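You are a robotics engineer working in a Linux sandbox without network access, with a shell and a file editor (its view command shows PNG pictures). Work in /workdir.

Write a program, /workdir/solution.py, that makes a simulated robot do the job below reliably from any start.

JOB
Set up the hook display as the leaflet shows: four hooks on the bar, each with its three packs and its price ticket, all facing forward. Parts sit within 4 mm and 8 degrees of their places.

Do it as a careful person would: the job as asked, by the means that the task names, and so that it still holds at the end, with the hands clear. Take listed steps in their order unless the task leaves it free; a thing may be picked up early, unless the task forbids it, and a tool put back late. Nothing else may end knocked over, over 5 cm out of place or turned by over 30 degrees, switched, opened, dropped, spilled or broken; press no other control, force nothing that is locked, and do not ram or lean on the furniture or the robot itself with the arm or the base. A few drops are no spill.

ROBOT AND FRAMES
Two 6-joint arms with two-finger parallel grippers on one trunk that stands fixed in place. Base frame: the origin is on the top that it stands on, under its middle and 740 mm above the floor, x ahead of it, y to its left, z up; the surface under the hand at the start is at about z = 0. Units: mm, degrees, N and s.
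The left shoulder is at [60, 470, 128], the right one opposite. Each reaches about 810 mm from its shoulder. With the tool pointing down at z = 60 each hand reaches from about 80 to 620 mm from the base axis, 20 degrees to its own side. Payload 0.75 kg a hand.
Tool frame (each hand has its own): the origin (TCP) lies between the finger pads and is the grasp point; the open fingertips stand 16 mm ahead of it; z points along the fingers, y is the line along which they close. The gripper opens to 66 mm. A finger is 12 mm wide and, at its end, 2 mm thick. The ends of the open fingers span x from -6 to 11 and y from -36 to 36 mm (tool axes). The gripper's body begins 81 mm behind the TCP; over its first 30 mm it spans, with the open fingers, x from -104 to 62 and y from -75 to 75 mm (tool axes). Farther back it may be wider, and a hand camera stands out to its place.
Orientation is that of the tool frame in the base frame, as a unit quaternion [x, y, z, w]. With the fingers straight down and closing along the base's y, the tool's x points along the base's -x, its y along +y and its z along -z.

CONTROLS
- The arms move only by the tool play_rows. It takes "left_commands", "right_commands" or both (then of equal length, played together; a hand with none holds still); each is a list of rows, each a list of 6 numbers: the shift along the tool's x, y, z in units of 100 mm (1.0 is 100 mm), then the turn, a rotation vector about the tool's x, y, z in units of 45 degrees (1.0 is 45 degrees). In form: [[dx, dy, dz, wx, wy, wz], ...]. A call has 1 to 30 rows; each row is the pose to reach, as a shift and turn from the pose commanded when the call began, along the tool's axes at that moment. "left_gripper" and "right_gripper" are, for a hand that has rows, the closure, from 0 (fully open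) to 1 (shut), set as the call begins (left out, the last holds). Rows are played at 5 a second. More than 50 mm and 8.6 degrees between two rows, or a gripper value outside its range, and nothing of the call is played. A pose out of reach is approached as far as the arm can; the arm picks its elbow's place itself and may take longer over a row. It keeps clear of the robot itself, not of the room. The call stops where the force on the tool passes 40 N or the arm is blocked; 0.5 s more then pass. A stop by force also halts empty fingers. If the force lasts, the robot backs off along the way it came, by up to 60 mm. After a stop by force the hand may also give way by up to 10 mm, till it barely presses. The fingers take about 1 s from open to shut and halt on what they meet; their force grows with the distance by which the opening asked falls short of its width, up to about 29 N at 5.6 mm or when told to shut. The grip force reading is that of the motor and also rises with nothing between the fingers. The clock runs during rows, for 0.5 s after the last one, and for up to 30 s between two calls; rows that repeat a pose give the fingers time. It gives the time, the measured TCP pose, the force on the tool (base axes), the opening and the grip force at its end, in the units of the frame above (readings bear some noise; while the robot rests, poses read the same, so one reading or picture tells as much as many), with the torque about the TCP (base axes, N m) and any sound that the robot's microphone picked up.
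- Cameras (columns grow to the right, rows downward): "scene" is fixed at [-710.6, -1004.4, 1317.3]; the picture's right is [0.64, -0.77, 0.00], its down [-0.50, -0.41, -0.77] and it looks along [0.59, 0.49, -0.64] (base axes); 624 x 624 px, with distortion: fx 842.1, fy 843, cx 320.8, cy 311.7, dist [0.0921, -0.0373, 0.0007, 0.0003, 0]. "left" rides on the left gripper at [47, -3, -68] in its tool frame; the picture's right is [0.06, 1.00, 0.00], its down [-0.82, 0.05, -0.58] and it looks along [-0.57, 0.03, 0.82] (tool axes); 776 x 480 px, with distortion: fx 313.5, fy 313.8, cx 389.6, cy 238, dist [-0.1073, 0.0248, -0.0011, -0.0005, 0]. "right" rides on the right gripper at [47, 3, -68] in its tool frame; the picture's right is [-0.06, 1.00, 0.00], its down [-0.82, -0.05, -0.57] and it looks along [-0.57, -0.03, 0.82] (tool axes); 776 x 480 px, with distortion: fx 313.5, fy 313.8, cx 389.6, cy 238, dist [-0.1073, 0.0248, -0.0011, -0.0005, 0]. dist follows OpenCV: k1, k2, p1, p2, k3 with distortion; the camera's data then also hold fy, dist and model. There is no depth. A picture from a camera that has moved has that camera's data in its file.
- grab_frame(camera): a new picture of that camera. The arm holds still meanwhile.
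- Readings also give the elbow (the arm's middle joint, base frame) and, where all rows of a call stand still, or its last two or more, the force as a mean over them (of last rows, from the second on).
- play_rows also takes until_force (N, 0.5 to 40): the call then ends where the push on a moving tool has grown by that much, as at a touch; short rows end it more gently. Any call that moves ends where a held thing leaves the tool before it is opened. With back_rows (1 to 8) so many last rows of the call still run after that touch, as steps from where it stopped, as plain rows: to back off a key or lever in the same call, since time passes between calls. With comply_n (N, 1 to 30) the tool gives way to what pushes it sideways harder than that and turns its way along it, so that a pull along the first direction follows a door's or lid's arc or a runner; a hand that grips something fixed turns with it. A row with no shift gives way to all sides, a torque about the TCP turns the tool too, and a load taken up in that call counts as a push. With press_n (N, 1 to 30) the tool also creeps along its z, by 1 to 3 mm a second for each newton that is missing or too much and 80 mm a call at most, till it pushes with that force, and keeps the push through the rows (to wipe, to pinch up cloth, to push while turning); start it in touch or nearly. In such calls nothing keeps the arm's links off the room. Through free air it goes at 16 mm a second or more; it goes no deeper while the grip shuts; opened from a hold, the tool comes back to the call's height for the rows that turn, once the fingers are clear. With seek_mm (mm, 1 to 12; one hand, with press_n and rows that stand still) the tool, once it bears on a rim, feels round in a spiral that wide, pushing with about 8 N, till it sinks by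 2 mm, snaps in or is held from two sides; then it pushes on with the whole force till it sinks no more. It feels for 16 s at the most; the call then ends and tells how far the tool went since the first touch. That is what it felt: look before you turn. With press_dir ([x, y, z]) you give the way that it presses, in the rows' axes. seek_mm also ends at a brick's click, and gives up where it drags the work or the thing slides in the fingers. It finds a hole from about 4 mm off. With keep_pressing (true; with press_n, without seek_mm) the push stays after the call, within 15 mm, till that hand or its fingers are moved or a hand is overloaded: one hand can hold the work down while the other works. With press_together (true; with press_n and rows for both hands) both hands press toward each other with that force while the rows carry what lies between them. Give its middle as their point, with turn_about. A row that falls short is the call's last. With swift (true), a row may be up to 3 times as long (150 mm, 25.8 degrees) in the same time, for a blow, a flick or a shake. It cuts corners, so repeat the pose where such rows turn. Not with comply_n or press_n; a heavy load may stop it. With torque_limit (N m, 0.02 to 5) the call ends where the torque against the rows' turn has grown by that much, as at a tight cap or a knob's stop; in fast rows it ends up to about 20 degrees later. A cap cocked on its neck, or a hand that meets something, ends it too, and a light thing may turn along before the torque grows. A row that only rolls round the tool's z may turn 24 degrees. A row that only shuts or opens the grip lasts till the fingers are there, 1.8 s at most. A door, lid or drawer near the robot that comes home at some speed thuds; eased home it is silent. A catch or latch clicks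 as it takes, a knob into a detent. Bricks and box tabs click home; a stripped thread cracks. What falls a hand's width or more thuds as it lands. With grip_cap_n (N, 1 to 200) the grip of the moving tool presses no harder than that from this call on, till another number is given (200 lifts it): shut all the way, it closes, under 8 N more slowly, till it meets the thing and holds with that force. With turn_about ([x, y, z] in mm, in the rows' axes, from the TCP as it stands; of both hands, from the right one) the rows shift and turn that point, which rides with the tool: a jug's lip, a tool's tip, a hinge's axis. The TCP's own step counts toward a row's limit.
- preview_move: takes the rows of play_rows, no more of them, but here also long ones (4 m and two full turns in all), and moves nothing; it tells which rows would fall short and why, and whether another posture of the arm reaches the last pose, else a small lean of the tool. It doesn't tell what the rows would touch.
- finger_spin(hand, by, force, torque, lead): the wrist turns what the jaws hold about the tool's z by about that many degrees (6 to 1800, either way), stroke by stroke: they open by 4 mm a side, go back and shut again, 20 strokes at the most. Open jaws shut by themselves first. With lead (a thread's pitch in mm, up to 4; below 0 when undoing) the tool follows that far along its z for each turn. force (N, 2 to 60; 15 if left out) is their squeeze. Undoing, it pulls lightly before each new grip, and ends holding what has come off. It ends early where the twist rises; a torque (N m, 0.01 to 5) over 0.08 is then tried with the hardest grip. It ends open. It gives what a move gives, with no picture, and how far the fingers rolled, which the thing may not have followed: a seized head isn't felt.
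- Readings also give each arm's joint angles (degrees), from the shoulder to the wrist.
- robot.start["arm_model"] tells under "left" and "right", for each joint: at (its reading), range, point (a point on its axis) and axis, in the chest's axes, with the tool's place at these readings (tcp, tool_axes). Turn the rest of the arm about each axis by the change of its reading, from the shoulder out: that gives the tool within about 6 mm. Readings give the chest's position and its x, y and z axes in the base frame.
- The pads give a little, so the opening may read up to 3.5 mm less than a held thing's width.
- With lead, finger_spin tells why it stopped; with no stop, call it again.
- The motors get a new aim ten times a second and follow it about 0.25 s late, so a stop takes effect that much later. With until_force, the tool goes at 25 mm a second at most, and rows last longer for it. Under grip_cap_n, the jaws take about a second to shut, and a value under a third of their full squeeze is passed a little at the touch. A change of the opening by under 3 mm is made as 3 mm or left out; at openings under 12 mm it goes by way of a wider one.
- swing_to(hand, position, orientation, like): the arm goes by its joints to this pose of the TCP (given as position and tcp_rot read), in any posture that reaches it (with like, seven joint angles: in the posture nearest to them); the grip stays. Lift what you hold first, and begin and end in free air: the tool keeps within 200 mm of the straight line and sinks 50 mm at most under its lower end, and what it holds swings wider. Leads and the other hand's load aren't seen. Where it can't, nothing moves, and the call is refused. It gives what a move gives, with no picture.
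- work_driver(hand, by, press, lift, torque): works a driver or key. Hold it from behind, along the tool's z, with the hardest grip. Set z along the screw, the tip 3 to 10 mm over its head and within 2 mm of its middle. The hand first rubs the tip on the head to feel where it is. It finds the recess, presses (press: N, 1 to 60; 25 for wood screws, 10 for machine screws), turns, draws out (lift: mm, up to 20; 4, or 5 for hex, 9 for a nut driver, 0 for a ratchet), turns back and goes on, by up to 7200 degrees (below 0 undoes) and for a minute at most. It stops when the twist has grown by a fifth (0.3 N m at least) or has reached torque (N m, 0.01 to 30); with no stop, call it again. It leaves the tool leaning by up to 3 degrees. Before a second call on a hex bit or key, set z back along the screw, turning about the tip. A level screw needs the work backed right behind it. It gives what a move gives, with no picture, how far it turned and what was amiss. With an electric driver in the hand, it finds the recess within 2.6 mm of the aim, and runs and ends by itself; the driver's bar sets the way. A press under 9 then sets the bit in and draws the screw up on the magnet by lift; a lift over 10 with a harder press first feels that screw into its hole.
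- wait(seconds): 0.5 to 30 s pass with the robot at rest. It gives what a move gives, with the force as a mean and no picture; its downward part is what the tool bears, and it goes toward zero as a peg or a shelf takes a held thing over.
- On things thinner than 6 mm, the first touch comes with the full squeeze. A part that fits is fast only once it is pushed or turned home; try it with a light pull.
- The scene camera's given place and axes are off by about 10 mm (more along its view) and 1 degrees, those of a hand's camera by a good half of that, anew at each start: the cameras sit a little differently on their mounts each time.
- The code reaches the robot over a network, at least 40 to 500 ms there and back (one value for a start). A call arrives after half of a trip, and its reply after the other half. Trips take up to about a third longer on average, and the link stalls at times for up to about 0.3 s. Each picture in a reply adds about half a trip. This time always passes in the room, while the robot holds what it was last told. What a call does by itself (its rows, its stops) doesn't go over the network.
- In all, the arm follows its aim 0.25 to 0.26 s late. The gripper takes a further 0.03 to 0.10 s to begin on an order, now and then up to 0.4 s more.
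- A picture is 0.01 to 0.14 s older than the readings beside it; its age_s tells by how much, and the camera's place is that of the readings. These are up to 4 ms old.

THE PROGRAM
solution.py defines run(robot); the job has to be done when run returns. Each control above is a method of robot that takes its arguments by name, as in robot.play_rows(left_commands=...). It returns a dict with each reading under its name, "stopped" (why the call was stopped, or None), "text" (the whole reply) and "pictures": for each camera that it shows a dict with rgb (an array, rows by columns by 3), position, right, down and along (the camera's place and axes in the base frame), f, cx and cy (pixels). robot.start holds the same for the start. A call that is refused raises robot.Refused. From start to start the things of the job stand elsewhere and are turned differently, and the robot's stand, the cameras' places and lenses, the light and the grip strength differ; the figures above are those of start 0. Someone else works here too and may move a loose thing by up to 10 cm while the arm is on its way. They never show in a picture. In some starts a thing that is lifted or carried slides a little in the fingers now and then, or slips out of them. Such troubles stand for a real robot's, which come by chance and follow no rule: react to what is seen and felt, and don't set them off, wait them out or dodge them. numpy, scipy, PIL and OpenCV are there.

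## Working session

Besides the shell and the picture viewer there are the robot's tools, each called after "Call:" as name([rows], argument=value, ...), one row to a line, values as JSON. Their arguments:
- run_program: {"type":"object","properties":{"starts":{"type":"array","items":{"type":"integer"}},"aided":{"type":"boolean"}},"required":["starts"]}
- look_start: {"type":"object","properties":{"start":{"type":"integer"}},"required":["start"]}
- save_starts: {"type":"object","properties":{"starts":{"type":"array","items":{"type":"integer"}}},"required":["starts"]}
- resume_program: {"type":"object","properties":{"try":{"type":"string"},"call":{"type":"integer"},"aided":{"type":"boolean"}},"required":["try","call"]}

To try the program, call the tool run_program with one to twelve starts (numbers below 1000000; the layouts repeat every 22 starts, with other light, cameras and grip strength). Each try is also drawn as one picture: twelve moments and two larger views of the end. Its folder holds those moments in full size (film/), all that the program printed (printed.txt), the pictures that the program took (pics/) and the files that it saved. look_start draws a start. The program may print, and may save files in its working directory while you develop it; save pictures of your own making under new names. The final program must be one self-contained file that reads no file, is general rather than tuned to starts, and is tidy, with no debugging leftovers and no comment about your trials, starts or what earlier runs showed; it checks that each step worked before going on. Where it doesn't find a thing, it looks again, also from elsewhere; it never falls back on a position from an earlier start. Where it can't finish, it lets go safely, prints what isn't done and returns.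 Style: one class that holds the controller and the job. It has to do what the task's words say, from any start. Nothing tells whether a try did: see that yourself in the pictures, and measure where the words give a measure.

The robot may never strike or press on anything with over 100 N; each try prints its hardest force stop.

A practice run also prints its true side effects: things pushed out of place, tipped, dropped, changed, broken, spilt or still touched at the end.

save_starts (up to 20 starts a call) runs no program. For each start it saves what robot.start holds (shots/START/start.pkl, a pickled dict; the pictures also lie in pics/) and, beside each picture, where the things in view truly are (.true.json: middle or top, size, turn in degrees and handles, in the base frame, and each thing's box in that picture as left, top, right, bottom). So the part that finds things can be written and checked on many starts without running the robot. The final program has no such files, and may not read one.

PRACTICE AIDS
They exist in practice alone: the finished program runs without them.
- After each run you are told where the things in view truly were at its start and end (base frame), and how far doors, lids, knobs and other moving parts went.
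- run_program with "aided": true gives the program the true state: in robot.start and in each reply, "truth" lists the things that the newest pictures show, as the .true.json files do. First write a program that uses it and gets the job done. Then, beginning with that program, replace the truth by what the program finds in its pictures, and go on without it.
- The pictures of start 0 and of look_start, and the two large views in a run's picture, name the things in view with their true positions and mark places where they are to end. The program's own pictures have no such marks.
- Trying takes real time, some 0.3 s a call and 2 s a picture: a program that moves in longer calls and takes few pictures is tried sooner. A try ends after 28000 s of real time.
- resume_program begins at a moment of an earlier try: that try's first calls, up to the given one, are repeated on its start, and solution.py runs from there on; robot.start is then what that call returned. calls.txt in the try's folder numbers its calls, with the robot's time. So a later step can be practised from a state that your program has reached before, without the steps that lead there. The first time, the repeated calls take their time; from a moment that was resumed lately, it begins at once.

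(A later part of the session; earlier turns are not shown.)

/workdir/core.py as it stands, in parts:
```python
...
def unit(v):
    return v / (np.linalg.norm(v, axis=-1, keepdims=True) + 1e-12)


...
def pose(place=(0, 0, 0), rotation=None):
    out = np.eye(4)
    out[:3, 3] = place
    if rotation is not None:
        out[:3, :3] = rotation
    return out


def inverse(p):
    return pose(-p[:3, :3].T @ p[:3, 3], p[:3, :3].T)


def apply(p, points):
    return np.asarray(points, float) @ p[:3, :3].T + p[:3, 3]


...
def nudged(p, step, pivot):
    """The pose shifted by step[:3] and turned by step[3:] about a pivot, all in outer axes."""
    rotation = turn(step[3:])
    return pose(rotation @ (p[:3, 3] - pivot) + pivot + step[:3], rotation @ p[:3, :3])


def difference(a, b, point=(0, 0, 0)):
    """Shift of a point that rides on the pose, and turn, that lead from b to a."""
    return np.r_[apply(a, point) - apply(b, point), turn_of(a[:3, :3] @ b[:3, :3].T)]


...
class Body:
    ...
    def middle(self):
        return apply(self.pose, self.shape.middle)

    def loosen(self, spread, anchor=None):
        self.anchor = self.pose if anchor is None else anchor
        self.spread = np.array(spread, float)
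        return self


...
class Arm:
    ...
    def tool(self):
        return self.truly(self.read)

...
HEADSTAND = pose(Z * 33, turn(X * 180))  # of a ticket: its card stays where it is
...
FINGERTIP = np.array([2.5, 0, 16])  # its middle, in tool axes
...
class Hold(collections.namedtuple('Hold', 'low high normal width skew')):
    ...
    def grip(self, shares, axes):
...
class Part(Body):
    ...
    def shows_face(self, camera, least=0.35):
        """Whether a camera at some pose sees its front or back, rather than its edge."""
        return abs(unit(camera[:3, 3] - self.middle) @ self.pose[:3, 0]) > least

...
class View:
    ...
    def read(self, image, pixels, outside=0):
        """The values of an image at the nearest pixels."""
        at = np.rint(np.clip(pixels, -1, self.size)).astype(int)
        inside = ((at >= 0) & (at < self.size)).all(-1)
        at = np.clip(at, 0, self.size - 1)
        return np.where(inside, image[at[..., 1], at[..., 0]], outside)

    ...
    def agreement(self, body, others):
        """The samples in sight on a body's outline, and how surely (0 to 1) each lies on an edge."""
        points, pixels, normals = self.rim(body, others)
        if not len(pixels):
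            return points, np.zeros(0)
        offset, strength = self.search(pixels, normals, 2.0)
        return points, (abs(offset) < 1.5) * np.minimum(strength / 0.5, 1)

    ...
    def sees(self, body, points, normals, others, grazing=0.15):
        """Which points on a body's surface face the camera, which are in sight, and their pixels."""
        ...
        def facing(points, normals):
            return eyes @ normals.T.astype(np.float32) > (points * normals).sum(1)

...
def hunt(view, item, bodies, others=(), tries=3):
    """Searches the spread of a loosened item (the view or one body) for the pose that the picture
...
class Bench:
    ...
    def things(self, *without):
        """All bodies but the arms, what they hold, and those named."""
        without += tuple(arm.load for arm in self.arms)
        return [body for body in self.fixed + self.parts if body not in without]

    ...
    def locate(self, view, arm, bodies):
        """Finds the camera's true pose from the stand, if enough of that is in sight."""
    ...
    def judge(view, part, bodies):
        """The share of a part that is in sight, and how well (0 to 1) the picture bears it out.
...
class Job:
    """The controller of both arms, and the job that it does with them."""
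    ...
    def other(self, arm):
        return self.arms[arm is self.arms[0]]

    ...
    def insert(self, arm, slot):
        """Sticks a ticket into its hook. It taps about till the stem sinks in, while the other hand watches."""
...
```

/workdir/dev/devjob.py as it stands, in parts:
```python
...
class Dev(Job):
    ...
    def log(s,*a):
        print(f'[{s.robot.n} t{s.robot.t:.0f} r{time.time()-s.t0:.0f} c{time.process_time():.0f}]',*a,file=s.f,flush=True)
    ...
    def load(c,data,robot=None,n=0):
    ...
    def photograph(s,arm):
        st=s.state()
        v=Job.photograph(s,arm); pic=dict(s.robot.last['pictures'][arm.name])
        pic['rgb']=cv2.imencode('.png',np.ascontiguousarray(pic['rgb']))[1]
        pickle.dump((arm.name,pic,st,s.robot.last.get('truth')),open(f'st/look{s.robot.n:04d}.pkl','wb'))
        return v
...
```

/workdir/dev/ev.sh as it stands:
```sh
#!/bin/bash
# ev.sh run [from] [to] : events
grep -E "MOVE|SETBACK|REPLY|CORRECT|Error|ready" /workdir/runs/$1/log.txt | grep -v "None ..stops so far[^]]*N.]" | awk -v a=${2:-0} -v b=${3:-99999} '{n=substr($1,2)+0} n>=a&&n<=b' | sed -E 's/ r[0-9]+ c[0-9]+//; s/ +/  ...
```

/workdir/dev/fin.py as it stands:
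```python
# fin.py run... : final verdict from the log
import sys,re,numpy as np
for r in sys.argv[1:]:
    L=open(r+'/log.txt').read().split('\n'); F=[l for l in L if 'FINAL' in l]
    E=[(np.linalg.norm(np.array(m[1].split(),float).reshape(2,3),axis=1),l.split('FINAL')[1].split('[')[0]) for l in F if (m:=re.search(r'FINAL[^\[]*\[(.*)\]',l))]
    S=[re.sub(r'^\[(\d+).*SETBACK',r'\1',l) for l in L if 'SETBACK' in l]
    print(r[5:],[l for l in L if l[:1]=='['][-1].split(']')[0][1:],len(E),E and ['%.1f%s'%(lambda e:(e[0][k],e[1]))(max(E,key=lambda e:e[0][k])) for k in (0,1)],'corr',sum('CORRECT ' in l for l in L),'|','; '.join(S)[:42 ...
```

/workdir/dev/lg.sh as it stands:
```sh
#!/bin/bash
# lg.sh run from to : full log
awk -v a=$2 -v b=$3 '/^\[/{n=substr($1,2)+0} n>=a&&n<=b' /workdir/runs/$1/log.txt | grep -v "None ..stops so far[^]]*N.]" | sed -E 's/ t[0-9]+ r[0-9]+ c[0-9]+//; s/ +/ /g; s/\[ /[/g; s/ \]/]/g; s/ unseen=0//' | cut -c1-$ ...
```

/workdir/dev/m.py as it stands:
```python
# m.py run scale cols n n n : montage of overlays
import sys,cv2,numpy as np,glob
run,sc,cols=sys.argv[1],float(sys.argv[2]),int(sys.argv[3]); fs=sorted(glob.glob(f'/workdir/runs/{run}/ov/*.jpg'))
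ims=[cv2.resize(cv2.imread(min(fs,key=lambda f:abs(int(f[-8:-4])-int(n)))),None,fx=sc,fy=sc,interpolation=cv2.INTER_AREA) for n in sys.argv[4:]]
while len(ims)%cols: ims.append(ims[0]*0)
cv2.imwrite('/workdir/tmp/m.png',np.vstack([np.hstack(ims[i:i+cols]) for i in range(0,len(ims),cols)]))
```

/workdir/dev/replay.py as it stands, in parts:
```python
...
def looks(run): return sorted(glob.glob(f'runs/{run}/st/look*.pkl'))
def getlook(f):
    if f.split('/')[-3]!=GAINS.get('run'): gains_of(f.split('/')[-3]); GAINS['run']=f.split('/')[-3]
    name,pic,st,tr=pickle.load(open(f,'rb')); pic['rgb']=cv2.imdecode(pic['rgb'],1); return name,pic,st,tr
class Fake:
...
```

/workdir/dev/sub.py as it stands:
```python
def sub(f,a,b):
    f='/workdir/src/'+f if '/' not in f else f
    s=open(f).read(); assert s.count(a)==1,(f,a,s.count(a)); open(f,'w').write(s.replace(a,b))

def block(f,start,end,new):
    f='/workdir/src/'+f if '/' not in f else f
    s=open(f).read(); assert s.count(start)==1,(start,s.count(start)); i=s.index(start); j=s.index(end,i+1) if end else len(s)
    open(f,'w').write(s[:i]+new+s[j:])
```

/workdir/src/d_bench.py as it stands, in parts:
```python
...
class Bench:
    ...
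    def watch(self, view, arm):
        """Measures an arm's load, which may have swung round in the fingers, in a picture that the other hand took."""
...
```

```bash
cd /workdir; python dev/fin.py runs/041* | cut -c1-520; grep -h "REPLY stopped" runs/041_start208/log.txt runs/041_start217/log.txt | cut -c1-250; dev/ev.sh 041_start216 780
```

```text
041_start201 640 t1384 r2418 c430 15 ['3.2 blue pack 3 ', '2.5 blue ticket '] corr 0 | 
041_start204 716 t1302 r2149 c258 20 ['3.3 red pack 3 ', '2.1 hook 2 '] corr 2 | 74 the hand no longer fits at a green pack
041_start206 965 t1788 r2822 c415 20 ['3.1 yellow pack 3 ', '2.5 red ticket '] corr 3 | 160 a hook is not where it was; 291 a hook slipped out of the right hand
041_start207 963 t2250 r3192 c407 20 ['3.7 green pack 3 ', '2.7 green ticket '] corr 4 | 85 a hook does not show clearly; 131 a hook does not show clearly; 143 a hook is not where it was; 370 a yellow pack slipped out of the right hand; 558 a blue pack slipped out of the left hand; 877 a blue ticket slipped out of the right hand
041_start208 832 t1696 r2626 c308 20 ['3.0 green pack 3 ', '2.8 blue ticket '] corr 5 | 180 a hook is not where it was; 194 the hand no longer fits at a hook; 204 the left arm was stopped
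041_start213 799 t1677 r2915 c493 20 ['3.1 green pack 3 ', '2.1 hook 1 '] corr 0 | 81 the fingers missed a yellow pack; 138 the right arm was stopped; 150 a yellow pack does not show clearly; 294 the left arm finds no clear route; 294 the left arm finds no clear route; 294 the left arm finds no clear route; 294 the left arm finds no clear route
041_start215 751 t1418 r2141 c219 20 ['3.3 green pack 3 ', '3.0 green ticket '] corr 0 | 
041_start216 1086 t2139 r3080 c365 19 ['3.5 green pack 3 ', '2.4 hook 4 '] corr 2 | 771 the green ticket has turned in the hand; 811 the green ticket cannot be put down as it is held
041_start217 921 t2309 r3201 c507 15 ['3.1 red pack 3 ', '2.2 hook 1 '] corr 1 | 226 the left arm was stopped
041_start218 886 t1544 r2399 c288 20 ['3.3 yellow pack 3 ', '5.1 blue ticket '] corr 6 | 114 a hook slipped out of the left hand; 236 the fingers missed a hook; 247 a hook does not show clearly; 290 a hook does not show clearly; 467 a red pack slid in the right hand; 522 the green pack cannot be put down as it is held
041_start219 810 t1511 r2556 c356 20 ['3.1 green pack 3 ', '2.9 blue ticket '] corr 3 | 56 the fingers missed a yellow pack; 126 a hook is not where it was
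041_start235 809 t1741 r2734 c359 20 ['3.3 red pack 3 ', '3.5 red ticket '] corr 6 | 109 a yellow pack slipped out of the right hand; 272 the left arm finds no clear route
[204 t481] REPLY stopped in row 1 (left hand): the force on the tool passed its limit at 62 N (the readings are from after the stop); the commanded pose is now the measured one ['stopped in row 1 (left hand): the force on the tool passed its limit at
[226 t515] REPLY stopped in row 5 (left hand): the force on the tool passed its limit at 43 N (the readings are from after the stop); the commanded pose is now the measured one ['stopped in row 5 (left hand): the force on the tool passed its limit at
[787 t1518] MOVE right green ticket [196 -35 232] -> [174 21 198] HANDOVER cost 1.5 a [0. 0. -1.] c [1. 0. 0.] plan 0.5s
[805 t1546] MOVE left green ticket [178 15 206] -> green ticket cost 1.7 a [-0. -0.9 -0.5] c [1. -0. -0.] plan 0.0s
[811 t1560] SETBACK the green ticket cannot be put down as it is held
[811 t1560] MOVE left green ticket [436 26 256] -> [197 26 203] HANDOVER cost 2.4 a [0. -0.2 1. ] c [1. -0. -0.] plan 0.8s
[825 t1592] MOVE right green ticket [191 21 206] -> [211 -33 200] HANDOVER cost 1.6 a [-0. -0. -1.] c [1. 0. -0.] plan 0.6s
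[842 t1628] MOVE left green ticket [214 -35 208] -> green ticket cost 2.6 a [-0. -0.9 -0.5] c [1. -0. 0.] plan 0.0s
[894 t1718] NO MOVE for ['green ticket'] missing ['green ticket']
[993 t1938] NO MOVE for ['green ticket'] missing ['green ticket']
```

```bash
cd /workdir; W=175 dev/lg.sh 041_start216 742 772 | grep -v settle; echo ...;  W=175 dev/lg.sh 041_start216 803 811 | grep -v settle; echo ...; W=175 dev/lg.sh 041_start216 836 900 | grep -v settle
```

```text
[744] look right 0.3s loc=1 [-0.1 0.1 0.8 0.1 -0.1 0.1] unseen=28 inhand=[0. -0.1 0. 0.9 -0. -0.1] w=1.8
[746] look left 0.5s loc=1 [-1.4 -1.2 1.3 0.1 0. 0.2] unseen=28 watch=[-0.2 -0.4 0.2 0.7 -0.5 0.] True
[749] look left 0.5s loc=1 [-0.7 -0.7 0.1 0.1 0. 0.2] unseen=28 watch=[-0.1 -0.8 -0.5 -0.1 -0.5 1.1] True
[754] look left 0.4s loc=1 [0.3 1. -0.4 -0.1 0. -0.1] unseen=28 inhand=[-0. 0. -0. -0.1 0. 0.1] w=1.8
[754] took green ticket w 1.8
[754] MOVE left green ticket [230.7 16. 223.4] -> green ticket cost 0.4 approach [-0. -0.9 -0.5] closing [1. -0. -0.] plan 0.0s
[757] look left 0.4s loc=0 unseen=28 inhand=[-0. 0.2 0. -1.1 -0. -1.2] w=1.8
[760] look right 0.5s loc=1 [-0.3 -0.3 0. 0. 0.1 0.] unseen=28 watch=[0.4 2.1 -0.5 -0. -0.3 -1.8] True
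[761] carry to [436.5 23.1 238.8] miss [-0.9 -0.6 -0.1] F=[1.5 -0.6 2.1]
[762] look left 0.4s loc=0 unseen=28 inhand=[-0. -1.1 0. -0.4 -0. -0.8] w=1.8
[763] look right 0.5s loc=1 [-0. -0.1 -0.1 0. -0. 0.] unseen=28 watch=[0.9 -0.4 0.2 -0.1 -0.1 -0.9] True
[765] carry to [436.6 23.1 236.8] miss [-0. 0.4 -0.6] F=[0.8 -1.5 -0.6]
[766] lower to [437. 23.1 220.8] +9 miss [-0.4 -0.3 0.4] F=[0.6 -0.3 1.5]
[767] lower to [437. 23.1 220.8] +5 miss [-0.7 -0.2 -0.1] F=[-0.1 -0.5 2.4]
[768] lower to [437. 23.1 220.8] +-1 miss [-0.3 -0.2 -1.5] F=[-0.4 -0.1 2.7]
[769] look left 0.5s loc=1 [0.1 0.1 -0.3 -0. -0.2 0.1] unseen=28 inhand=[-0. -0.9 0. -1.8 0. -0.8] w=1.8
[770] look right 0.9s loc=1 [-0. 0.1 -0. -0. 0. -0.] unseen=28 watch=[-0.7 14.7 14.8 90.6 1.1 3.] True
[771] carry to [435.6 22.7 250.8] miss [0.8 -0.3 0.6] F=[0.4 1. -2.4]
[771] SETBACK the green ticket has turned in the hand
[771] Setback: the green ticket has turned in the hand.
[771] MOVE left green ticket [434.9 13. 250.1] -> [195.4 -35.1 211.9] HANDOVER cost 1.1 approach [-0. -0.5 0.9] closing [1. -0. -0.] plan 0.8s
...
[805] look left 0.4s loc=1 [-0.1 -0.1 -0.3 -0. 0. 0.1] unseen=28 inhand=[0. -0.8 0. -1.7 0. 1.] w=1.8
[805] took green ticket w 1.8
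[805] MOVE left green ticket [178. 15.6 206.1] -> green ticket cost 1.7 approach [-0. -0.9 -0.5] closing [1. -0. -0.] plan 0.0s
[808] look left 0.5s loc=1 [0.1 0. 0.6 -0. -0. -0.] unseen=28 inhand=[0. -0.1 0. -0.1 0. 0.5] w=1.8
[811] look right 1.0s loc=1 [-0.8 -0.4 0.1 0. -0. 0.] unseen=28 watch=[0.7 25.7 26.1 107.1 -2.2 0.5] True
[811] SETBACK the green ticket cannot be put down as it is held
[811] Setback: the green ticket cannot be put down as it is held.
[811] MOVE left green ticket [436.2 26.8 256.9] -> [197.9 26.6 203.7] HANDOVER cost 2.4 approach [0. -0.2 1.] closing [1. -0. -0.] plan 0.8s
...
[837] look left 0.5s loc=1 [-0.2 0.7 0.3 -0. 0.1 -0.] unseen=28 watch=[0.3 1. -0.4 0.3 -0.3 1.] True
[842] look left 0.4s loc=1 [0.3 -0.2 0.4 0. 0.1 -0.1] unseen=28 inhand=[-0. 0.2 0. -1.2 -0. -1.] w=1.8
[842] took green ticket w 1.8
[842] MOVE left green ticket [214.8 -35. 208.7] -> green ticket cost 2.6 approach [-0. -0.9 -0.5] closing [1. -0. 0.] plan 0.0s
[845] look left 0.4s loc=1 [0.1 0.2 -0.1 0. -0. -0.] unseen=28 inhand=[-0. 0.2 0. -1. -0. -0.2] w=1.8
[848] look right 1.1s loc=1 [-0.6 -0.2 0.3 -0. 0.1 0.] unseen=28 watch=[-0.1 1.2 1. -3.4 -0. -0.2] True
[849] carry to [436.5 23. 238.8] miss [-0.4 0. 0.8] F=[-5.2 3.1 -3.1]
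[850] look left 0.5s loc=1 [0.8 -1.4 -1.2 -0. 0.2 -0.1] unseen=28 inhand=[-0. -0.2 0. 0.5 0. 0.2] w=1.8
[851] look right 0.5s loc=1 [-0.1 0.1 -0. -0. -0. -0.] unseen=28 watch=[-0.1 0.2 0.1 -1.2 0.1 -0.1] True
[852] carry to [436.9 22.1 236.4] miss [-0.6 -0.2 0.6] F=[-4.9 3.9 -1.4]
[853] lower to [437.3 22.1 220.4] +9 miss [-1.2 -0.3 -0.3] F=[5.6 -3.5 1.5]
[854] lower to [437.3 22.1 220.4] +5 miss [-0.8 -0.3 1.2] F=[-0.2 0. 0.7]
[855] lower to [437.3 22.1 220.4] +-1 miss [-0.3 -0.4 -2.4] F=[3.3 -1.6 1.9]
[856] look left 0.5s loc=1 [-1. 1.1 0.9 -0. -0.4 0.2] unseen=28 inhand=[0. -0.1 0. -0.4 0. 0.6] w=1.8
[857] look right 0.4s loc=1 [-0. -0. -0. -0. -0. -0.] unseen=28 watch=[0. -0.7 0.4 1.6 0.1 0.1] True
[860] look left 0.9s loc=1 [-0. 0.3 0. -0. -0. -0.1] unseen=28
[860] PUT green ticket [436.7 22.2 233.1] err [-1.3 -1.4 2.1 1.7 -2.3 -0.1] seen False | true green price ticket [404.0, 29.0, 197.0] yaw 83.0 tilt 60
[863] look left 0.9s loc=1 [0.1 0.3 0.9 0.1 -0. -0.1] unseen=34
 - green ticket [436.7 22.2 233.1]
[865] look left 0.5s loc=1 [-0.9 -1.1 -0.5 0.1 -0.2 0.1] unseen=25
[868] look right 0.7s loc=1 [-0.1 0.3 0.9 -0.1 0.1 0.1] unseen=22
[870] look right 0.7s loc=1 [0.4 0.3 -0.4 0.1 0.2 -0.1] unseen=18
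[873] look left 0.4s loc=1 [1. -0.4 -0.7 0. 0. -0.] unseen=12
[876] look right 0.3s loc=1 [0.7 0. 0.4 -0. 0.1 0.2] unseen=10
[878] look right 0.3s loc=1 [0.5 0. 0.3 -0. 0. -0.] unseen=8
[881] look left 0.2s loc=1 [-0.1 0.5 0.4 0. 0.1 0.1] unseen=5
[884] look right 0.4s loc=1 [0. 0.2 0.8 -0. 0.1 0.1] unseen=5
[887] look left 0.3s loc=1 [0.3 0.1 -0.4 -0. -0. 0.] unseen=3
[889] look left 0.3s loc=1 [0. 0.3 -0.2 -0. 0. 0.] unseen=2
[892] look right 0.4s loc=1 [-0.1 0. 0.1 -0.1 0.1 0.] unseen=2
[894] look right 0.3s loc=1 [-0.1 -0.3 0.6 -0. 0.1 0.1] unseen=2
[894] NO MOVE for ['green ticket'] missing ['green ticket']
[896] look right 0.5s loc=1 [-1. -0.3 1. 0. -0. 0.] unseen=1108
[899] look left 0.9s loc=1 [0.1 0.2 -0.2 0. -0. 0.] unseen=842
 + green ticket [-54.2 211.1 23.2] rest=3 yaw=179
```

```bash
cd /workdir; python dev/m.py 041_start216 0.72 2 769 770 856 857 860 863
```

```text
(no output)
```

View /workdir/tmp/m.png

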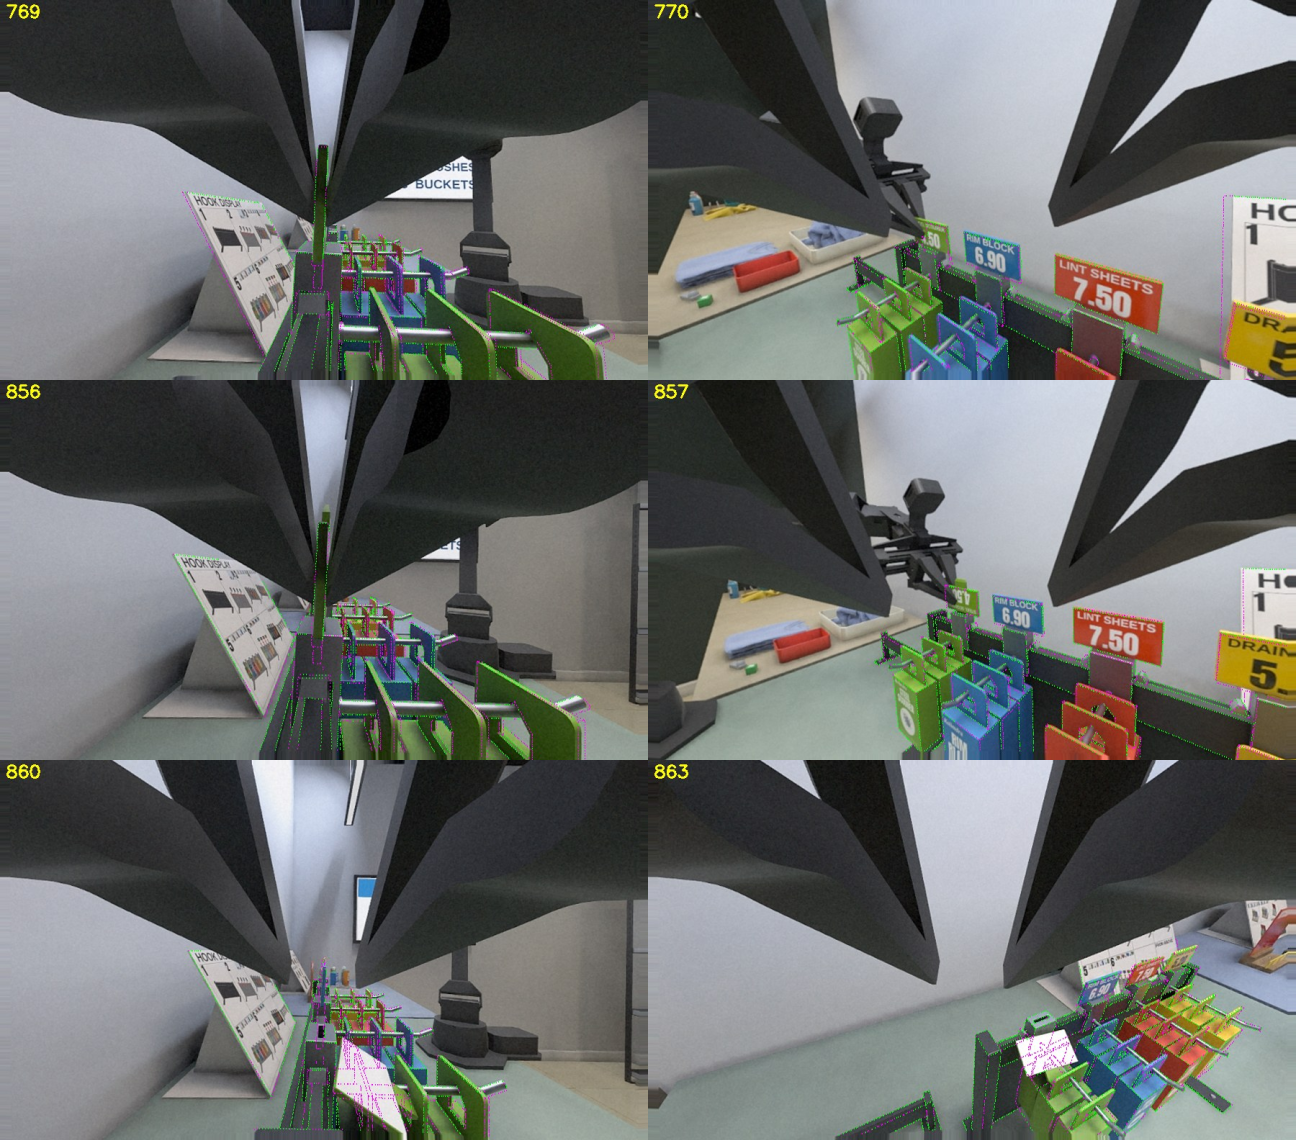

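```bash
cd /workdir; cat dev/replay.py dev/par.sh; cat > dev/wstat.py <<'E'
# wstat.py run...: scores of all hypotheses in the watcher's pictures
from devjob import *
from replay import *
for run in sys.argv[1:]:
    run=run.split('/')[-1]; out=[]
    import re
    ns={int(m) for m in re.findall(r'^\[(\d+) [^\n]*watch=',open(f'runs/{run}/log.txt').read(),re.M)}
    for f in looks(run):
        if int(f[-8:-4]) not in ns: continue
        name,pic,st,tr=getlook(f); s=Dev.load(st); w=s.arms[name=='right']; arm=s.other(w)
        if arm.load.kind.name!='ticket' or w.load: continue
        s.robot=Fake(); s.robot.pic=pic; view=Job.photograph(s,w); view.pose=w.tool@w.mount; B=s.bench
        B.locate(view,w,B.things()+w.bodies()[-2:]+arm.bodies())
        part,bodies=arm.load,B.things()+arm.bodies()[1:]; before,across=part.pose,abs(arm.tool[:3,1])
        slop=0.5 if view.located and arm.view.located else 3
        if B.judge(view,part,bodies)[0]<0.3: continue
        R=[]
        for size,swing in [(1.5,0)]+[(7,x) for x in (0,25,-25,50,-50,75,-75,100,-100)]:
            spread=np.r_[size*np.sqrt(1-across**2)+slop,1.5*size*across+0.7+slop/2]
            t=copy.copy(part); t.pose=nudged(before,np.r_[0,0,0,arm.tool[:3,1]*swing],apply(arm.tool,FINGERTIP))
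            hunt(view,t.loosen(spread),[t],bodies); a=B.judge(view,t,bodies); p=t.pose
            t.pose=p@HEADSTAND; b=B.judge(view,t,bodies)
            R.append((*a,*b,np.linalg.norm(difference(p,before)[3:]),np.linalg.norm(difference(p,before,part.kind.point)[:3])))
        out.append((run,int(f[-8:-4]),np.linalg.norm(part.middle-view.eye),abs(unit(view.eye-part.middle)@part.pose[:3,0]),part.middle[0]>B.origin[0]-40,np.array(R)))
    pickle.dump(out,open(f'tmp/w_{run}.pkl','wb'))
E
time dev/par.sh dev/wstat.py runs/041_start2{04,06,07,08,13,15,16,18,19,35} runs/040_start1{10,11,12,14,15,17}
```

```text
# replay.py run [from] [to] [-v] [-o]: runs the perception on saved looks in sequence
from devjob import *
import glob,json,re
def looks(run): return sorted(glob.glob(f'runs/{run}/st/look*.pkl'))
def getlook(f):
    if f.split('/')[-3]!=GAINS.get('run'): gains_of(f.split('/')[-3]); GAINS['run']=f.split('/')[-3]
    name,pic,st,tr=pickle.load(open(f,'rb')); pic['rgb']=cv2.imdecode(pic['rgb'],1); return name,pic,st,tr
class Fake:
    n=0;t=0;last={}
    def grab_frame(s,camera): return {'pictures':{camera:s.pic}}
def truth0(run):
    s=int(run.split('start')[1])%22
    return pickle.load(open(f'shots/{s}/start.pkl','rb')),[t for t in json.load(open(f'shots/{s}/pics/000_scene.true.json'))]
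def alltruth(run):
    T=[]
    for f in looks(run):
        for t in pickle.load(open(f,'rb'))[3] or []:
            if not any(np.linalg.norm(np.subtract(t['centre'],u['centre']))<3 for u in T): T.append(t)
    return T
NAMES={'scourer pack':'green pack','rim block pack':'blue pack','lint sheet pack':'red pack','display hook':'hook'}
def compare(B,T,all=False):
    g=[t for t in T if t['name']=='green price ticket']
    off=np.array([g[0]['centre'][0]+23,g[0]['centre'][1]+413,0])-B.origin
    for p in B.parts:
        t=min(T,key=lambda t:np.linalg.norm(t['centre']-p.middle-off)); d=p.middle+off-t['centre']; y=wrap(bearing(p.pose[:3,0])-90-t['yaw'])
        if p.kind.colour=='yellow' and np.linalg.norm(d)>20: bad=p.unsure
        else: bad=np.linalg.norm(d[:2])>5 or abs(d[2])>6 or (abs(y)>5 and p.pose[2,2]>.9) or p.unsure or p.pose[2,2]<.997
        if bad or all: print('  ',p.kind,p.middle,'rest',B.rest_of(p),'front %.1f near %.0f doubt %.2f'%(p.front,p.nearest,p.doubt_left),'|',t['name'],d,round(y),t.get('tilt'))
def replay(run,a=0,b=99999,verbose=False,ov=False):
    j=None; t0=time.process_time(); done=None;k=0
    for f in looks(run):
        n=int(f[-8:-4])
        if not a<=n<=b: continue
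        name,pic,st,tr=getlook(f); s=Dev.load(st,None,n)
        if s.bench is None: last=(name,pic); continue
        if j is None:
            j=s; j.robot=Fake(); j.f=sys.stdout if verbose else open(os.devnull,'w'); j.t0=time.time()
            if a==0: j.bench=Bench(j.bench.origin,j.arms,j.dice)
        for x,y in zip(j.arms,s.arms): x.read,x.width=y.read,y.width
        j.robot.pic=pic; j.robot.n=n; j.robot.last={'pictures':{name:pic}}; k+=1
        arm=j.arms[name=='right']
        if ov or verbose:
            j.photograph=lambda arm:Job.photograph(j,arm); os.chdir('tmp'); os.makedirs('ov',exist_ok=True); j.look(arm); os.chdir('..')
        else: j.photograph=lambda arm:Job.photograph(j,arm); Job.look(j,arm)
        if done is None and not j.bench.missing() and not any(p.unsure for p in j.bench.parts): done=k
    print(run,'looks',k,'done after',done,'cpu %.0f'%(time.process_time()-t0),'missing',list(map(str,j.bench.missing())))
    return j
if __name__=='__main__':
    A=[x for x in sys.argv[1:] if x[0]!='-']
    j=replay(A[0],*map(int,A[1:]),verbose='-v' in sys.argv)
    compare(j.bench,alltruth(A[0]),'-a' in sys.argv)
    print('  ',[(n,b.pose[:2,3]-j.bench.origin[:2],round(bearing(b.pose[:3,0]),1).item(),j.bench.leeway[n][:2]) for n,b in j.bench.fixtures.items()])
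#!/bin/bash
# par.sh script args... : runs script once per arg, two at a time
s=$1; shift; printf '%s\n' "$@" | xargs -P2 -I{} sh -c "python $s {} > /workdir/tmp/par_\$(echo {} | tr ' /' '__').txt 2>&1"; for a in "$@"; do cat "/workdir/tmp/par_$(echo $a | tr ' /' '__').txt"; done
real	1m55.801s
user	3m36.454s
sys	0m2.245s
```

```bash
cd /workdir; cat > tmp/wa.py <<'E'
import pickle,glob,numpy as np
np.set_printoptions(precision=2,suppress=True,linewidth=200)
D=[x for f in sorted(glob.glob('tmp/w_0*.pkl')) for x in pickle.load(open(f,'rb'))]
m0=np.array([x[5][:2,1].max() for x in D]); print(len(D),np.percentile(m0,[1,3,10,25,50,90]))
print('dist',np.percentile([x[2] for x in D if x[4]],[5,25,50,75,95]),'cos',np.percentile([x[3] for x in D if x[4]],[5,25,50,75,95]))
for lo,hi in ((0,2.2),(2.2,3),(3,4),(4,99)):
    S=[x for x in D if x[4] and lo<=1000*x[3]/x[2]<hi]
    if S: print(lo,hi,len(S),'own',np.percentile([x[5][:2,1].max() for x in S],[2,10,50]),'wrong',np.percentile([x[5][x[5][:,4]>20,1].max() for x in S],[50,90,98]),'head-own',np.percentile([x[5][0,3]-x[5][0,1] for x in S],[10,50,90,98]))
for x in D:
    R=x[5]; w=R[R[:,4]>20]; k=R[:2,1].argmax()
    if R[k,1]<0.66 or (len(w) and w[:,1].max()>R[k,1]-0.05) or R[k,3]>R[k,1]+0.0:
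        print(x[0][4:],x[1],'d%.0f c%.2f'%x[2:4],int(x[4]),'own',R[k],'swung',w[w[:,1].argmax()] if len(w) else '')
E
python tmp/wa.py | cut -c1-170 | head -70
```

```text
262 [0.68 0.76 0.86 0.91 0.94 0.99]
dist [229.9  262.93 298.8  326.54 349.63] cos [0.58 0.61 0.64 0.77 0.92]
0 2.2 92 own [0.7  0.86 0.95] wrong [0.62 0.78 0.83] head-own [-0.29 -0.24 -0.16  0.01]
2.2 3 82 own [0.83 0.9  0.94] wrong [0.64 0.8  0.93] head-own [-0.29 -0.16 -0.08 -0.03]
3 4 20 own [0.82 0.85 0.91] wrong [0.71 0.81 0.93] head-own [-0.09 -0.04  0.03  0.03]
4 99 7 own [0.86 0.87 0.92] wrong [0.55 0.64 0.66] head-own [-0.06 -0.03  0.    0.01]
start110 623 d263 c0.90 1 own [0.67 0.94 0.67 0.89 0.4  0.14] swung [ 0.44  0.97  0.46  0.44 85.06 26.87]
start110 677 d226 c0.01 0 own [1.   0.87 1.   0.89 0.79 2.98] swung [ 1.    0.97  1.    0.86 44.57 20.06]
start110 680 d151 c0.02 0 own [1.   0.87 1.   0.88 0.55 0.71] swung [ 1.    0.95  1.    0.88 47.33 18.36]
start110 721 d226 c0.02 0 own [1.   0.94 1.   0.97 1.11 2.88] swung [  1.     1.01   1.     0.82 105.64  39.95]
start110 724 d148 c0.03 0 own [1.   0.93 1.   0.84 0.67 2.32] swung [  1.     1.01   1.     0.76 105.69  40.15]
start111 679 d248 c0.65 1 own [0.69 0.79 0.81 0.68 0.5  0.35] swung [ 0.66  0.78  0.69  0.59 90.67 21.25]
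start111 699 d255 c0.04 0 own [1.   0.95 1.   0.97 2.52 2.78] swung [ 1.    0.98  1.    0.95 46.58 20.25]
start111 702 d155 c0.06 0 own [1.   0.98 1.   0.82 0.41 0.5 ] swung [  1.     0.99   1.     0.75 103.1   34.08]
start112 607 d275 c0.93 1 own [0.8  0.84 0.68 0.89 0.62 1.55] swung [ 0.49  0.72  0.48  0.52 81.24 47.74]
start112 666 d219 c0.01 0 own [1.   0.88 1.   0.89 1.07 1.36] swung [ 1.    0.96  1.    0.89 48.81 26.66]
start112 669 d143 c0.02 0 own [1.   0.91 1.   0.82 3.3  2.03] swung [  1.     0.95   1.     0.7  102.35  31.95]
start112 714 d217 c0.02 0 own [1.   0.95 1.   0.94 1.1  0.95] swung [ 1.    1.02  1.    0.95 74.66 29.75]
start112 717 d137 c0.02 0 own [0.94 0.83 0.95 0.81 7.22 8.2 ] swung [ 1.    1.03  1.    1.02 53.96 32.04]
start114 620 d231 c0.80 1 own [0.76 0.86 0.65 0.89 1.07 0.66] swung [ 0.9   0.6   0.9   0.46 88.31 20.24]
start114 623 d229 c0.82 1 own [0.76 0.89 0.63 0.9  1.31 0.83] swung [ 0.81  0.69  0.79  0.56 89.86 22.61]
start114 719 d209 c0.00 0 own [1.   0.92 1.   0.9  0.89 3.05] swung [ 1.    0.99  1.    0.9  28.67 13.93]
start114 722 d146 c0.01 0 own [1.   0.93 1.   0.88 0.41 0.92] swung [ 1.    1.    1.    0.91 75.55 35.78]
start115 743 d157 c0.04 0 own [1.   0.87 1.   0.76 0.81 1.82] swung [ 1.    0.82  1.    0.66 20.57  9.17]
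start117 675 d339 c0.79 1 own [0.64 0.89 0.64 0.81 0.27 0.61] swung [ 0.41  0.9   0.44  0.46 87.44 31.56]
start117 703 d208 c0.93 1 own [0.81 0.86 0.73 0.87 0.4  0.15] swung [ 0.64  0.61  0.65  0.35 84.66 27.81]
start117 770 d269 c0.01 0 own [1.   0.94 1.   0.75 0.78 0.86] swung [ 1.    0.91  1.    0.73 22.78  8.41]
start117 773 d165 c0.00 0 own [1.   0.88 1.   0.8  0.94 0.48] swung [ 1.    0.91  1.    0.87 25.69 11.05]
start204 579 d264 c0.69 1 own [0.58 0.95 0.58 0.79 0.75 1.5 ] swung [ 0.32  0.9   0.33  0.42 88.42 27.11]
start204 601 d204 c0.79 1 own [0.72 0.85 0.66 0.86 0.98 2.16] swung [ 0.9   0.52  0.92  0.4  95.09 24.8 ]
start204 673 d215 c0.02 0 own [1.   0.85 1.   0.8  1.22 1.35] swung [ 1.    0.96  1.    0.9  73.78 34.45]
start204 676 d140 c0.03 0 own [1.   0.94 1.   0.85 1.6  1.24] swung [  1.     1.02   1.     0.74 102.98  33.04]
start206 807 d227 c0.01 0 own [1.   0.87 1.   0.86 0.88 2.04] swung [ 1.    0.97  1.    0.84 45.71 20.  ]
start206 810 d153 c0.02 0 own [1.   0.93 1.   0.88 0.48 1.02] swung [  1.     0.97   1.     0.77 102.83  35.26]
start206 866 d228 c0.00 0 own [1.   0.96 1.   0.92 3.29 1.72] swung [ 1.    0.98  1.    0.94 44.95 19.25]
start206 869 d152 c0.01 0 own [1.   1.   1.   0.94 1.03 1.18] swung [ 1.    1.01  1.    0.97 75.05 35.37]
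start206 909 d230 c0.00 0 own [1.   1.   1.   0.95 0.32 1.28] swung [ 1.    1.02  1.    0.97 99.64 41.54]
start206 912 d154 c0.02 0 own [1.   1.   1.   0.85 0.62 0.79] swung [  1.     1.02   1.     0.86 107.6   42.11]
start207 765 d305 c0.79 1 own [0.59 0.94 0.62 0.79 0.68 0.58] swung [ 0.39  0.91  0.38  0.33 91.69 26.95]
start207 818 d139 c0.08 0 own [1.   0.98 1.   0.75 2.16 4.68] swung [  0.96   0.97   1.     0.71 100.58  32.32]
start208 723 d225 c0.01 0 own [1.   0.94 1.   0.88 0.98 0.72] swung [ 1.    0.98  1.    0.9  46.47 20.64]
start208 726 d151 c0.02 0 own [1.   0.95 1.   0.93 0.51 0.75] swung [ 1.    0.99  1.    0.87 20.5   9.58]
start208 793 d226 c0.01 0 own [1.   0.95 1.   0.91 0.76 0.93] swung [ 1.    0.98  1.    0.91 21.82 12.31]
start208 796 d151 c0.02 0 own [1.   0.98 1.   0.92 0.38 0.9 ] swung [ 1.    0.99  1.    0.91 50.   21.33]
start213 714 d223 c0.01 0 own [1.   0.96 1.   0.9  0.63 1.4 ] swung [ 1.    0.98  1.    0.88 74.11 34.28]
start213 717 d148 c0.01 0 own [1.   0.94 1.   0.86 0.39 0.7 ] swung [ 1.    1.    1.    0.89 24.46 12.25]
start213 763 d220 c0.03 0 own [1.   0.99 1.   0.97 1.27 2.5 ] swung [ 1.    1.    1.    0.96 44.8  23.98]
start213 766 d148 c0.02 0 own [1.   0.96 1.   0.85 1.08 1.93] swung [  1.     1.     1.     0.81 105.71  40.6 ]
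start215 705 d253 c0.03 0 own [1.   0.92 1.   0.82 1.21 0.58] swung [ 1.    0.91  1.    0.87 46.65 14.22]
start216 664 d350 c0.64 1 own [0.57 0.91 0.55 0.83 0.92 0.82] swung [ 0.37  0.94  0.32  0.5  97.79 26.97]
start216 746 d247 c0.02 0 own [1.   0.91 1.   0.81 0.82 0.93] swung [ 1.    0.88  1.    0.79 25.42 11.44]
start216 749 d141 c0.03 0 own [1.   0.92 1.   0.78 1.25 0.94] swung [ 1.    0.89  1.    0.74 21.92  8.23]
start216 770 d281 c0.58 1 own [0.69 0.72 0.79 0.64 1.04 1.23] swung [ 0.67  0.78  0.69  0.53 92.06 21.86]
start216 777 d200 c0.01 0 own [1.   0.73 1.   0.71 7.21 7.85] swung [ 0.81  0.81  0.61  0.73 98.17 26.01]
start216 780 d132 c0.02 0 own [1.   0.7  1.   0.62 1.93 1.35] swung [ 1.    0.98  1.    0.84 63.28 27.11]
start216 782 d131 c0.02 0 own [1.   0.87 1.   0.72 9.2  6.98] swung [ 1.    1.02  1.    0.87 53.61  7.81]
start216 794 d248 c0.02 0 own [1.   0.98 1.   0.79 2.17 0.61] swung [ 1.    1.    1.    0.94 70.62 33.32]
start216 797 d140 c0.03 0 own [1.   0.94 1.   0.89 2.99 4.68] swung [  1.     1.01   1.     0.97 100.25  41.65]
start216 811 d283 c0.62 1 own [ 0.92  0.43  0.9   0.5   6.09 33.03] swung [  0.89   0.79   0.98   0.89 107.14  36.65]
start216 816 d266 c0.02 0 own [1.   0.98 1.   0.88 1.51 4.31] swung [ 1.    0.94  1.    0.86 69.31 24.92]
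start216 820 d131 c0.02 0 own [1.   1.02 1.   0.92 3.38 2.07] swung [ 1.    1.03  1.    0.9  33.59  6.3 ]
start216 834 d247 c0.01 0 own [1.   0.94 1.   0.92 0.76 1.54] swung [ 1.    0.97  1.    0.92 20.84  7.08]
start216 848 d307 c0.67 1 own [0.78 0.63 0.78 0.9  3.45 1.63] swung [  0.72   0.64   0.62   0.53 103.58  51.48]
start216 851 d308 c0.65 1 own [0.77 0.73 0.76 0.97 1.26 0.24] swung [ 0.74  0.55  0.68  0.37 80.63 25.21]
start218 720 d282 c0.77 1 own [0.61 0.96 0.65 0.89 1.1  0.18] swung [ 0.39  0.96  0.4   0.45 89.69 27.37]
start218 817 d406 c0.03 0 own [1.   0.63 1.   0.57 0.87 1.86] swung [ 1.    0.6   1.    0.59 25.64 10.67]
start219 731 d151 c0.01 0 own [1.   0.85 1.   0.76 2.98 2.36] swung [ 1.    0.85  1.    0.75 23.28 11.39]
start219 777 d255 c0.01 0 own [1.   0.86 1.   0.71 0.8  0.18] swung [ 1.    0.91  1.    0.73 21.33  7.23]
start219 780 d148 c0.02 0 own [1.   0.87 1.   0.75 3.01 2.33] swung [ 1.    0.84  1.    0.68 22.93 10.21]
start235 657 d316 c0.84 1 own [0.54 0.93 0.58 0.88 0.11 0.31] swung [ 0.41  0.96  0.39  0.49 88.12 25.04]
```

```bash
cd /workdir; python - <<'E'
import sys; sys.path.insert(0,'dev')
from sub import *
sub('/workdir/dev/wstat.py',"a=B.judge(view,t,bodies); p=t.pose","a=B.judge(view,t,bodies); p=t.pose; ar=area(view,t,bodies)")
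sub('/workdir/dev/wstat.py',"part.kind.point)[:3])))","part.kind.point)[:3]),*ar,*area(view,t,bodies)))")
sub('/workdir/dev/wstat.py',"for run in sys.argv[1:]:","""def area(view,t,bodies):
    k=t.kind; facing,seen,px=view.sees(t,k.skin,k.normals,bodies)
    return view.read(view.tint[k.colour],px)[seen].sum()/max(facing.sum(),1), view.agreement(t,bodies)[1].sum()
for run in sys.argv[1:]:""")
sub('/workdir/dev/wstat.py',"if B.judge(view,part,bodies)[0]<0.3: continue","if B.judge(view,part,bodies)[0]<0.3 or not part.shows_face(view.pose): continue")
E
rm tmp/w_0*; dev/par.sh dev/wstat.py runs/041_start2{01,04,06,07,08,13,15,16,17,18,19,35} runs/040_start1{10,11,12,14,15,17,21,22,23,24,26}; cat > tmp/wa.py <<'E'
import pickle,glob,numpy as np
np.set_printoptions(precision=2,suppress=True,linewidth=200)
D=[x for f in sorted(glob.glob('tmp/w_0*.pkl')) for x in pickle.load(open(f,'rb'))]
G=[x for x in D if not(x[0].endswith('216') and x[1]>800)]
for k in (0,0.5,1,2):
    d=[];h=[]
    for x in G:
        R=x[5]; s=R[:,1]+k*R[:,6]; sh=R[:,3]+k*R[:,8]; w=(R[:,4]>20)&(R[:,0]>.25)&(R[:,1]>.58)
        d.append(np.maximum(s,sh)[w].max()-s[:2].max() if w.any() else -1); j=s[:2].argmax(); h.append(sh[j]-s[j])
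    print(k,len(d),'wrong-own',np.sort(d)[-6:],'head-own',np.sort(h)[-5:])
for x in D:
    if x[0].endswith('216') and x[1]>765:
        R=x[5]; s=R[:,1]+R[:,6]; sh=R[:,3]+R[:,8]; print(x[1],s,sh)
E
python tmp/wa.py
```

```text
0 283 wrong-own [-0.    0.01  0.03  0.03  0.03  0.06] head-own [0.01 0.01 0.01 0.03 0.04]
0.5 283 wrong-own [-0.11 -0.1  -0.08 -0.07 -0.07 -0.02] head-own [-0.03 -0.03 -0.03 -0.01  0.01]
1 283 wrong-own [-0.17 -0.17 -0.16 -0.14 -0.12 -0.09] head-own [-0.03 -0.03 -0.03 -0.01 -0.01]
2 283 wrong-own [-0.26 -0.25 -0.25 -0.25 -0.23 -0.19] head-own [-0.03 -0.02 -0.02 -0.01 -0.  ]
770 [1.3  1.3  0.86 1.01 0.67 0.76 1.22 0.79 1.2  0.74] [1.2  1.19 0.79 0.96 0.68 0.78 0.92 0.83 0.91 0.42]
811 [0.93 0.8  1.02 0.91 0.85 0.77 0.75 1.41 1.49 0.52] [0.71 0.9  0.94 0.84 0.9  0.8  0.88 1.29 1.69 0.48]
848 [1.05 1.14 0.95 1.07 0.51 0.67 1.11 0.65 1.01 0.91] [1.32 1.51 0.71 1.23 0.61 0.67 0.91 0.41 0.83 0.74]
851 [1.24 1.21 0.81 0.86 0.56 0.62 1.   0.86 0.98 0.76] [1.59 1.56 0.69 0.87 0.7  0.35 0.84 0.68 0.77 0.63]
857 [1.44 1.45 0.81 1.26 0.76 0.87 0.82 0.99 1.21 1.05] [1.5  1.51 0.8  1.3  0.7  0.67 0.76 0.91 0.92 1.03]
```

```bash
cd /workdir; cat > tmp/e4.py <<'E'
import sys; sys.path.insert(0,'/workdir/dev')
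from sub import *
block('d_bench.py','    def watch(self, view, arm):','    def locate(self','''    def watch(self, view, arm):
        """Measures an arm's load, which may have swung round in the fingers, in a picture that the other
        hand took. The outline of a ticket's face fits in several ways, so its colour has to decide."""
        part, bodies, guess = arm.load, self.things() + arm.bodies()[1:], copy.copy(arm.load)
        before, across, best = part.pose, abs(arm.tool[:3, 1]), (0, 0)
        slop = 0.5 if view.located and arm.view.located else 3
        card = part.kind.name == 'ticket' and part.shows_face(view.pose)
        if self.judge(view, part, bodies)[0] < 0.3:
            return
        for size, swing in [(1.5, 0)] + [(7, swing) for swing in (0, 25, -25, 50, -50, 75, -75, 100, -100)]:
            spread = np.r_[size * np.sqrt(1 - across ** 2) + slop, 1.5 * size * across + 0.7 + slop / 2]
            guess.pose = nudged(before, np.r_[0, 0, 0, arm.tool[:3, 1] * swing], apply(arm.tool, FINGERTIP))
            hunt(view, guess.loosen(spread), [guess], bodies)
            for at in (guess.pose, guess.pose @ HEADSTAND) if card else (guess.pose,):
                guess.pose = at
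                share, match = self.judge(view, guess, bodies)
                match -= 0.05 * (np.linalg.norm(difference(at, before)[3:]) > 20)
                facing, seen, pixels = view.sees(guess, part.kind.skin, part.kind.normals, bodies)
                painted = view.read(view.tint[part.kind.colour], pixels[seen]).sum() / max(facing.sum(), 1) if card else 0
                if share > 0.25 and match > 0.58 and match + painted > best[0]:
                    best, part.pose, part.seen = (match + painted, match), at, view.number
                    arm.grip.tool = inverse(at) @ arm.tool
            if best[1] > 0.72 and not card:
                break

''')
E
python tmp/e4.py; dev/build.sh; W=185 dev/lg.sh 041_start208 176 215; echo; W=185 dev/lg.sh 041_start217 205 235
```

```text
[177] look left 0.4s loc=1 [1.2 1.9 0.2 -0.2 0.3 -0.2] unseen=28
[180] look left 5.2s loc=0 unseen=79
 - hook [193.9 506.3 21.3]
[180] SETBACK a hook is not where it was
[180] Setback: a hook is not where it was.
[182] look left 4.2s loc=1 [0.8 -0. -0.4 0.1 0. -0.1] unseen=42
[183 t424] REPLY None ['heard: thud']
[184] look left 3.6s loc=1 [-0. -0.3 -0.8 -0. 0. -0.1] unseen=28
[188] look left 6.2s loc=1 [-0.7 0.4 0.3 -0. 0.1 -0.] unseen=21
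 + hook [54.2 212. 59.] rest=6 yaw=-8
[190] look left 0.2s loc=0 unseen=28
[190] MOVE left hook [561.9 182.7 16.3] -> [296.7 603.5 31.2] cost 8.3 approach [0. 0. -1.] closing [-1. -0. -0.] plan 2.1s
[194] look left 0.4s loc=1 [1.3 0.5 0.3 -0.1 0.3 0.3] unseen=28
[194] SETBACK the hand no longer fits at a hook
[194] Setback: the hand no longer fits at a hook.
[194] MOVE left hook [55. 212. 58.1] -> [257.8 555.4 31.2] cost 8.1 approach [0.8 0. -0.6] closing [0. 1. 0.] plan 2.1s
[198] look left 0.2s loc=0 unseen=28
[201] look left 0.1s loc=0 unseen=28
[202] settle(1.6) [0.6 -0. 0.9 0. 0.4 -0.] -> [0.6 -0. 0.9 0. 0.4 -0.] in 0 F=[-1.2 0.3 2.4]
[204 t481] REPLY stopped in row 1 (left hand): the force on the tool passed its limit at 62 N (the readings are from after the stop); the commanded pose is now the measured one ['stoppe
[204] SETBACK the left arm was stopped
[204] Setback: the left arm was stopped.
[204] MOVE left hook [55.8 211.3 56.3] -> [406.6 13.5 31.2] cost 10.2 approach [0.7 0. -0.7] closing [-0. -1. -0.] plan 2.9s
[209] look left 0.5s loc=1 [-0.7 0.8 -0.3 0.1 -0.1 -0.] unseen=28
[212] look left 0.4s loc=1 [0.6 0.9 -1.1 -0.1 -0.1 -0.1] unseen=28
[214] settle(1.6) [-2.3 -1.3 0.4 -0.2 -0.1 -0.6] -> [0.4 0.4 0.1 0.2 -0.3 0.1] in 1 F=[0.3 -0.9 0.5]

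[207] look left 0.3s loc=0 unseen=28
[209] settle(1.6) [-0.3 -1.6 0.2 0. -0.1 -0.1] -> [-0.2 -0.9 0.4 0.1 -0.1 0.1] in 1 F=[0.1 0.4 0.2]
[212] look left 0.4s loc=1 [0. -0.1 -0.1 -0. 0.1 0.1] unseen=28 inhand=[0.4 0. -0.8 -0.2 0.1 -0.1] w=29.6
[212] took hook w 29.6
[216] look left 0.5s loc=1 [0.3 -0.6 -0.4 -0.1 -0.1 -0.1] unseen=28 inhand=[0.3 0. -0.5 0.2 -0. -0.1] w=29.6
[217] settle(2) [-0.1 0.9 0.7 0.2 0.1 0.4] -> [-0.1 0.9 0.7 0.2 0.1 0.4] in 0 F=[-3.8 8.8 -3.2]
[217] carry to [432.9 -11.2 227.] miss [-0.1 0.9 0.7] F=[-3.8 8.8 -3.2]
[218] look left 0.4s loc=1 [-0. 0.1 0.2 0.1 -0. 0.] unseen=28 inhand=[-0.2 -0. 0.2 -0. -0. -0.] w=29.6
[218] settle((1, 0.8, 3)) [0.3 0.2 0.7 -0.1 -0. 0.5] -> [0.3 0.2 0.7 -0.1 -0. 0.5] in 0 F=0
[219] lower to [433.4 -11.2 205.] +8 miss [-0.2 0.5 -0.3] F=[5.2 -9.3 1.7]
[222] settle((3, 0.5, 3)) [0. -0.5 -0.5 -0. 0.1 0.2] -> [-0.1 0.1 0.1 0.4 -0.2 -0.1] in 2 F=[2.1 -2.6 0.1]
[222] carry to [433.4 -11.2 208.] miss [-0.1 0.1 0.1] F=[2.1 -2.6 0.1]
[223] lower to [433.4 -11.2 205.] +-1.5 miss [0. 0.3 0.] F=[0.8 0.6 -2.9]
[224] look left 0.4s loc=1 [-0. 0.2 0.1 -0. -0.1 -0.] unseen=28 inhand=[0.1 -0. -0. -0.1 -0.9 -0.] w=29.6
[226 t515] REPLY stopped in row 5 (left hand): the force on the tool passed its limit at 43 N (the readings are from after the stop); the commanded pose is now the measured one ['stoppe
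[226] SETBACK the left arm was stopped
[226] Setback: the left arm was stopped.
[226] CORRECT hook 2 [0.7 1.6 -1.6 0.1 -0.4 -0.1]
[230] look left 0.5s loc=1 [0.3 -0.2 0.3 -0. -0.1 -0.1] unseen=28
[232] settle(1.6) [-1.5 0.9 5.8 -0.3 -0.5 -0.] -> [-0.6 -0. 0.4 -0.4 -0.4 0.1] in 1 F=[-4.3 4.9 -3.3]
[234] carry to [433.9 78.6 206.6] miss [-0.2 0.2 -0.] F=[1.1 -0.7 -0.6]
[235] look left 0.6s loc=1 [-0.1 0.3 0.1 0.1 -0.1 0.] unseen=28 inhand=[0. 0.1 -0.9 0.4 -0. -0.5] w=15.6
```

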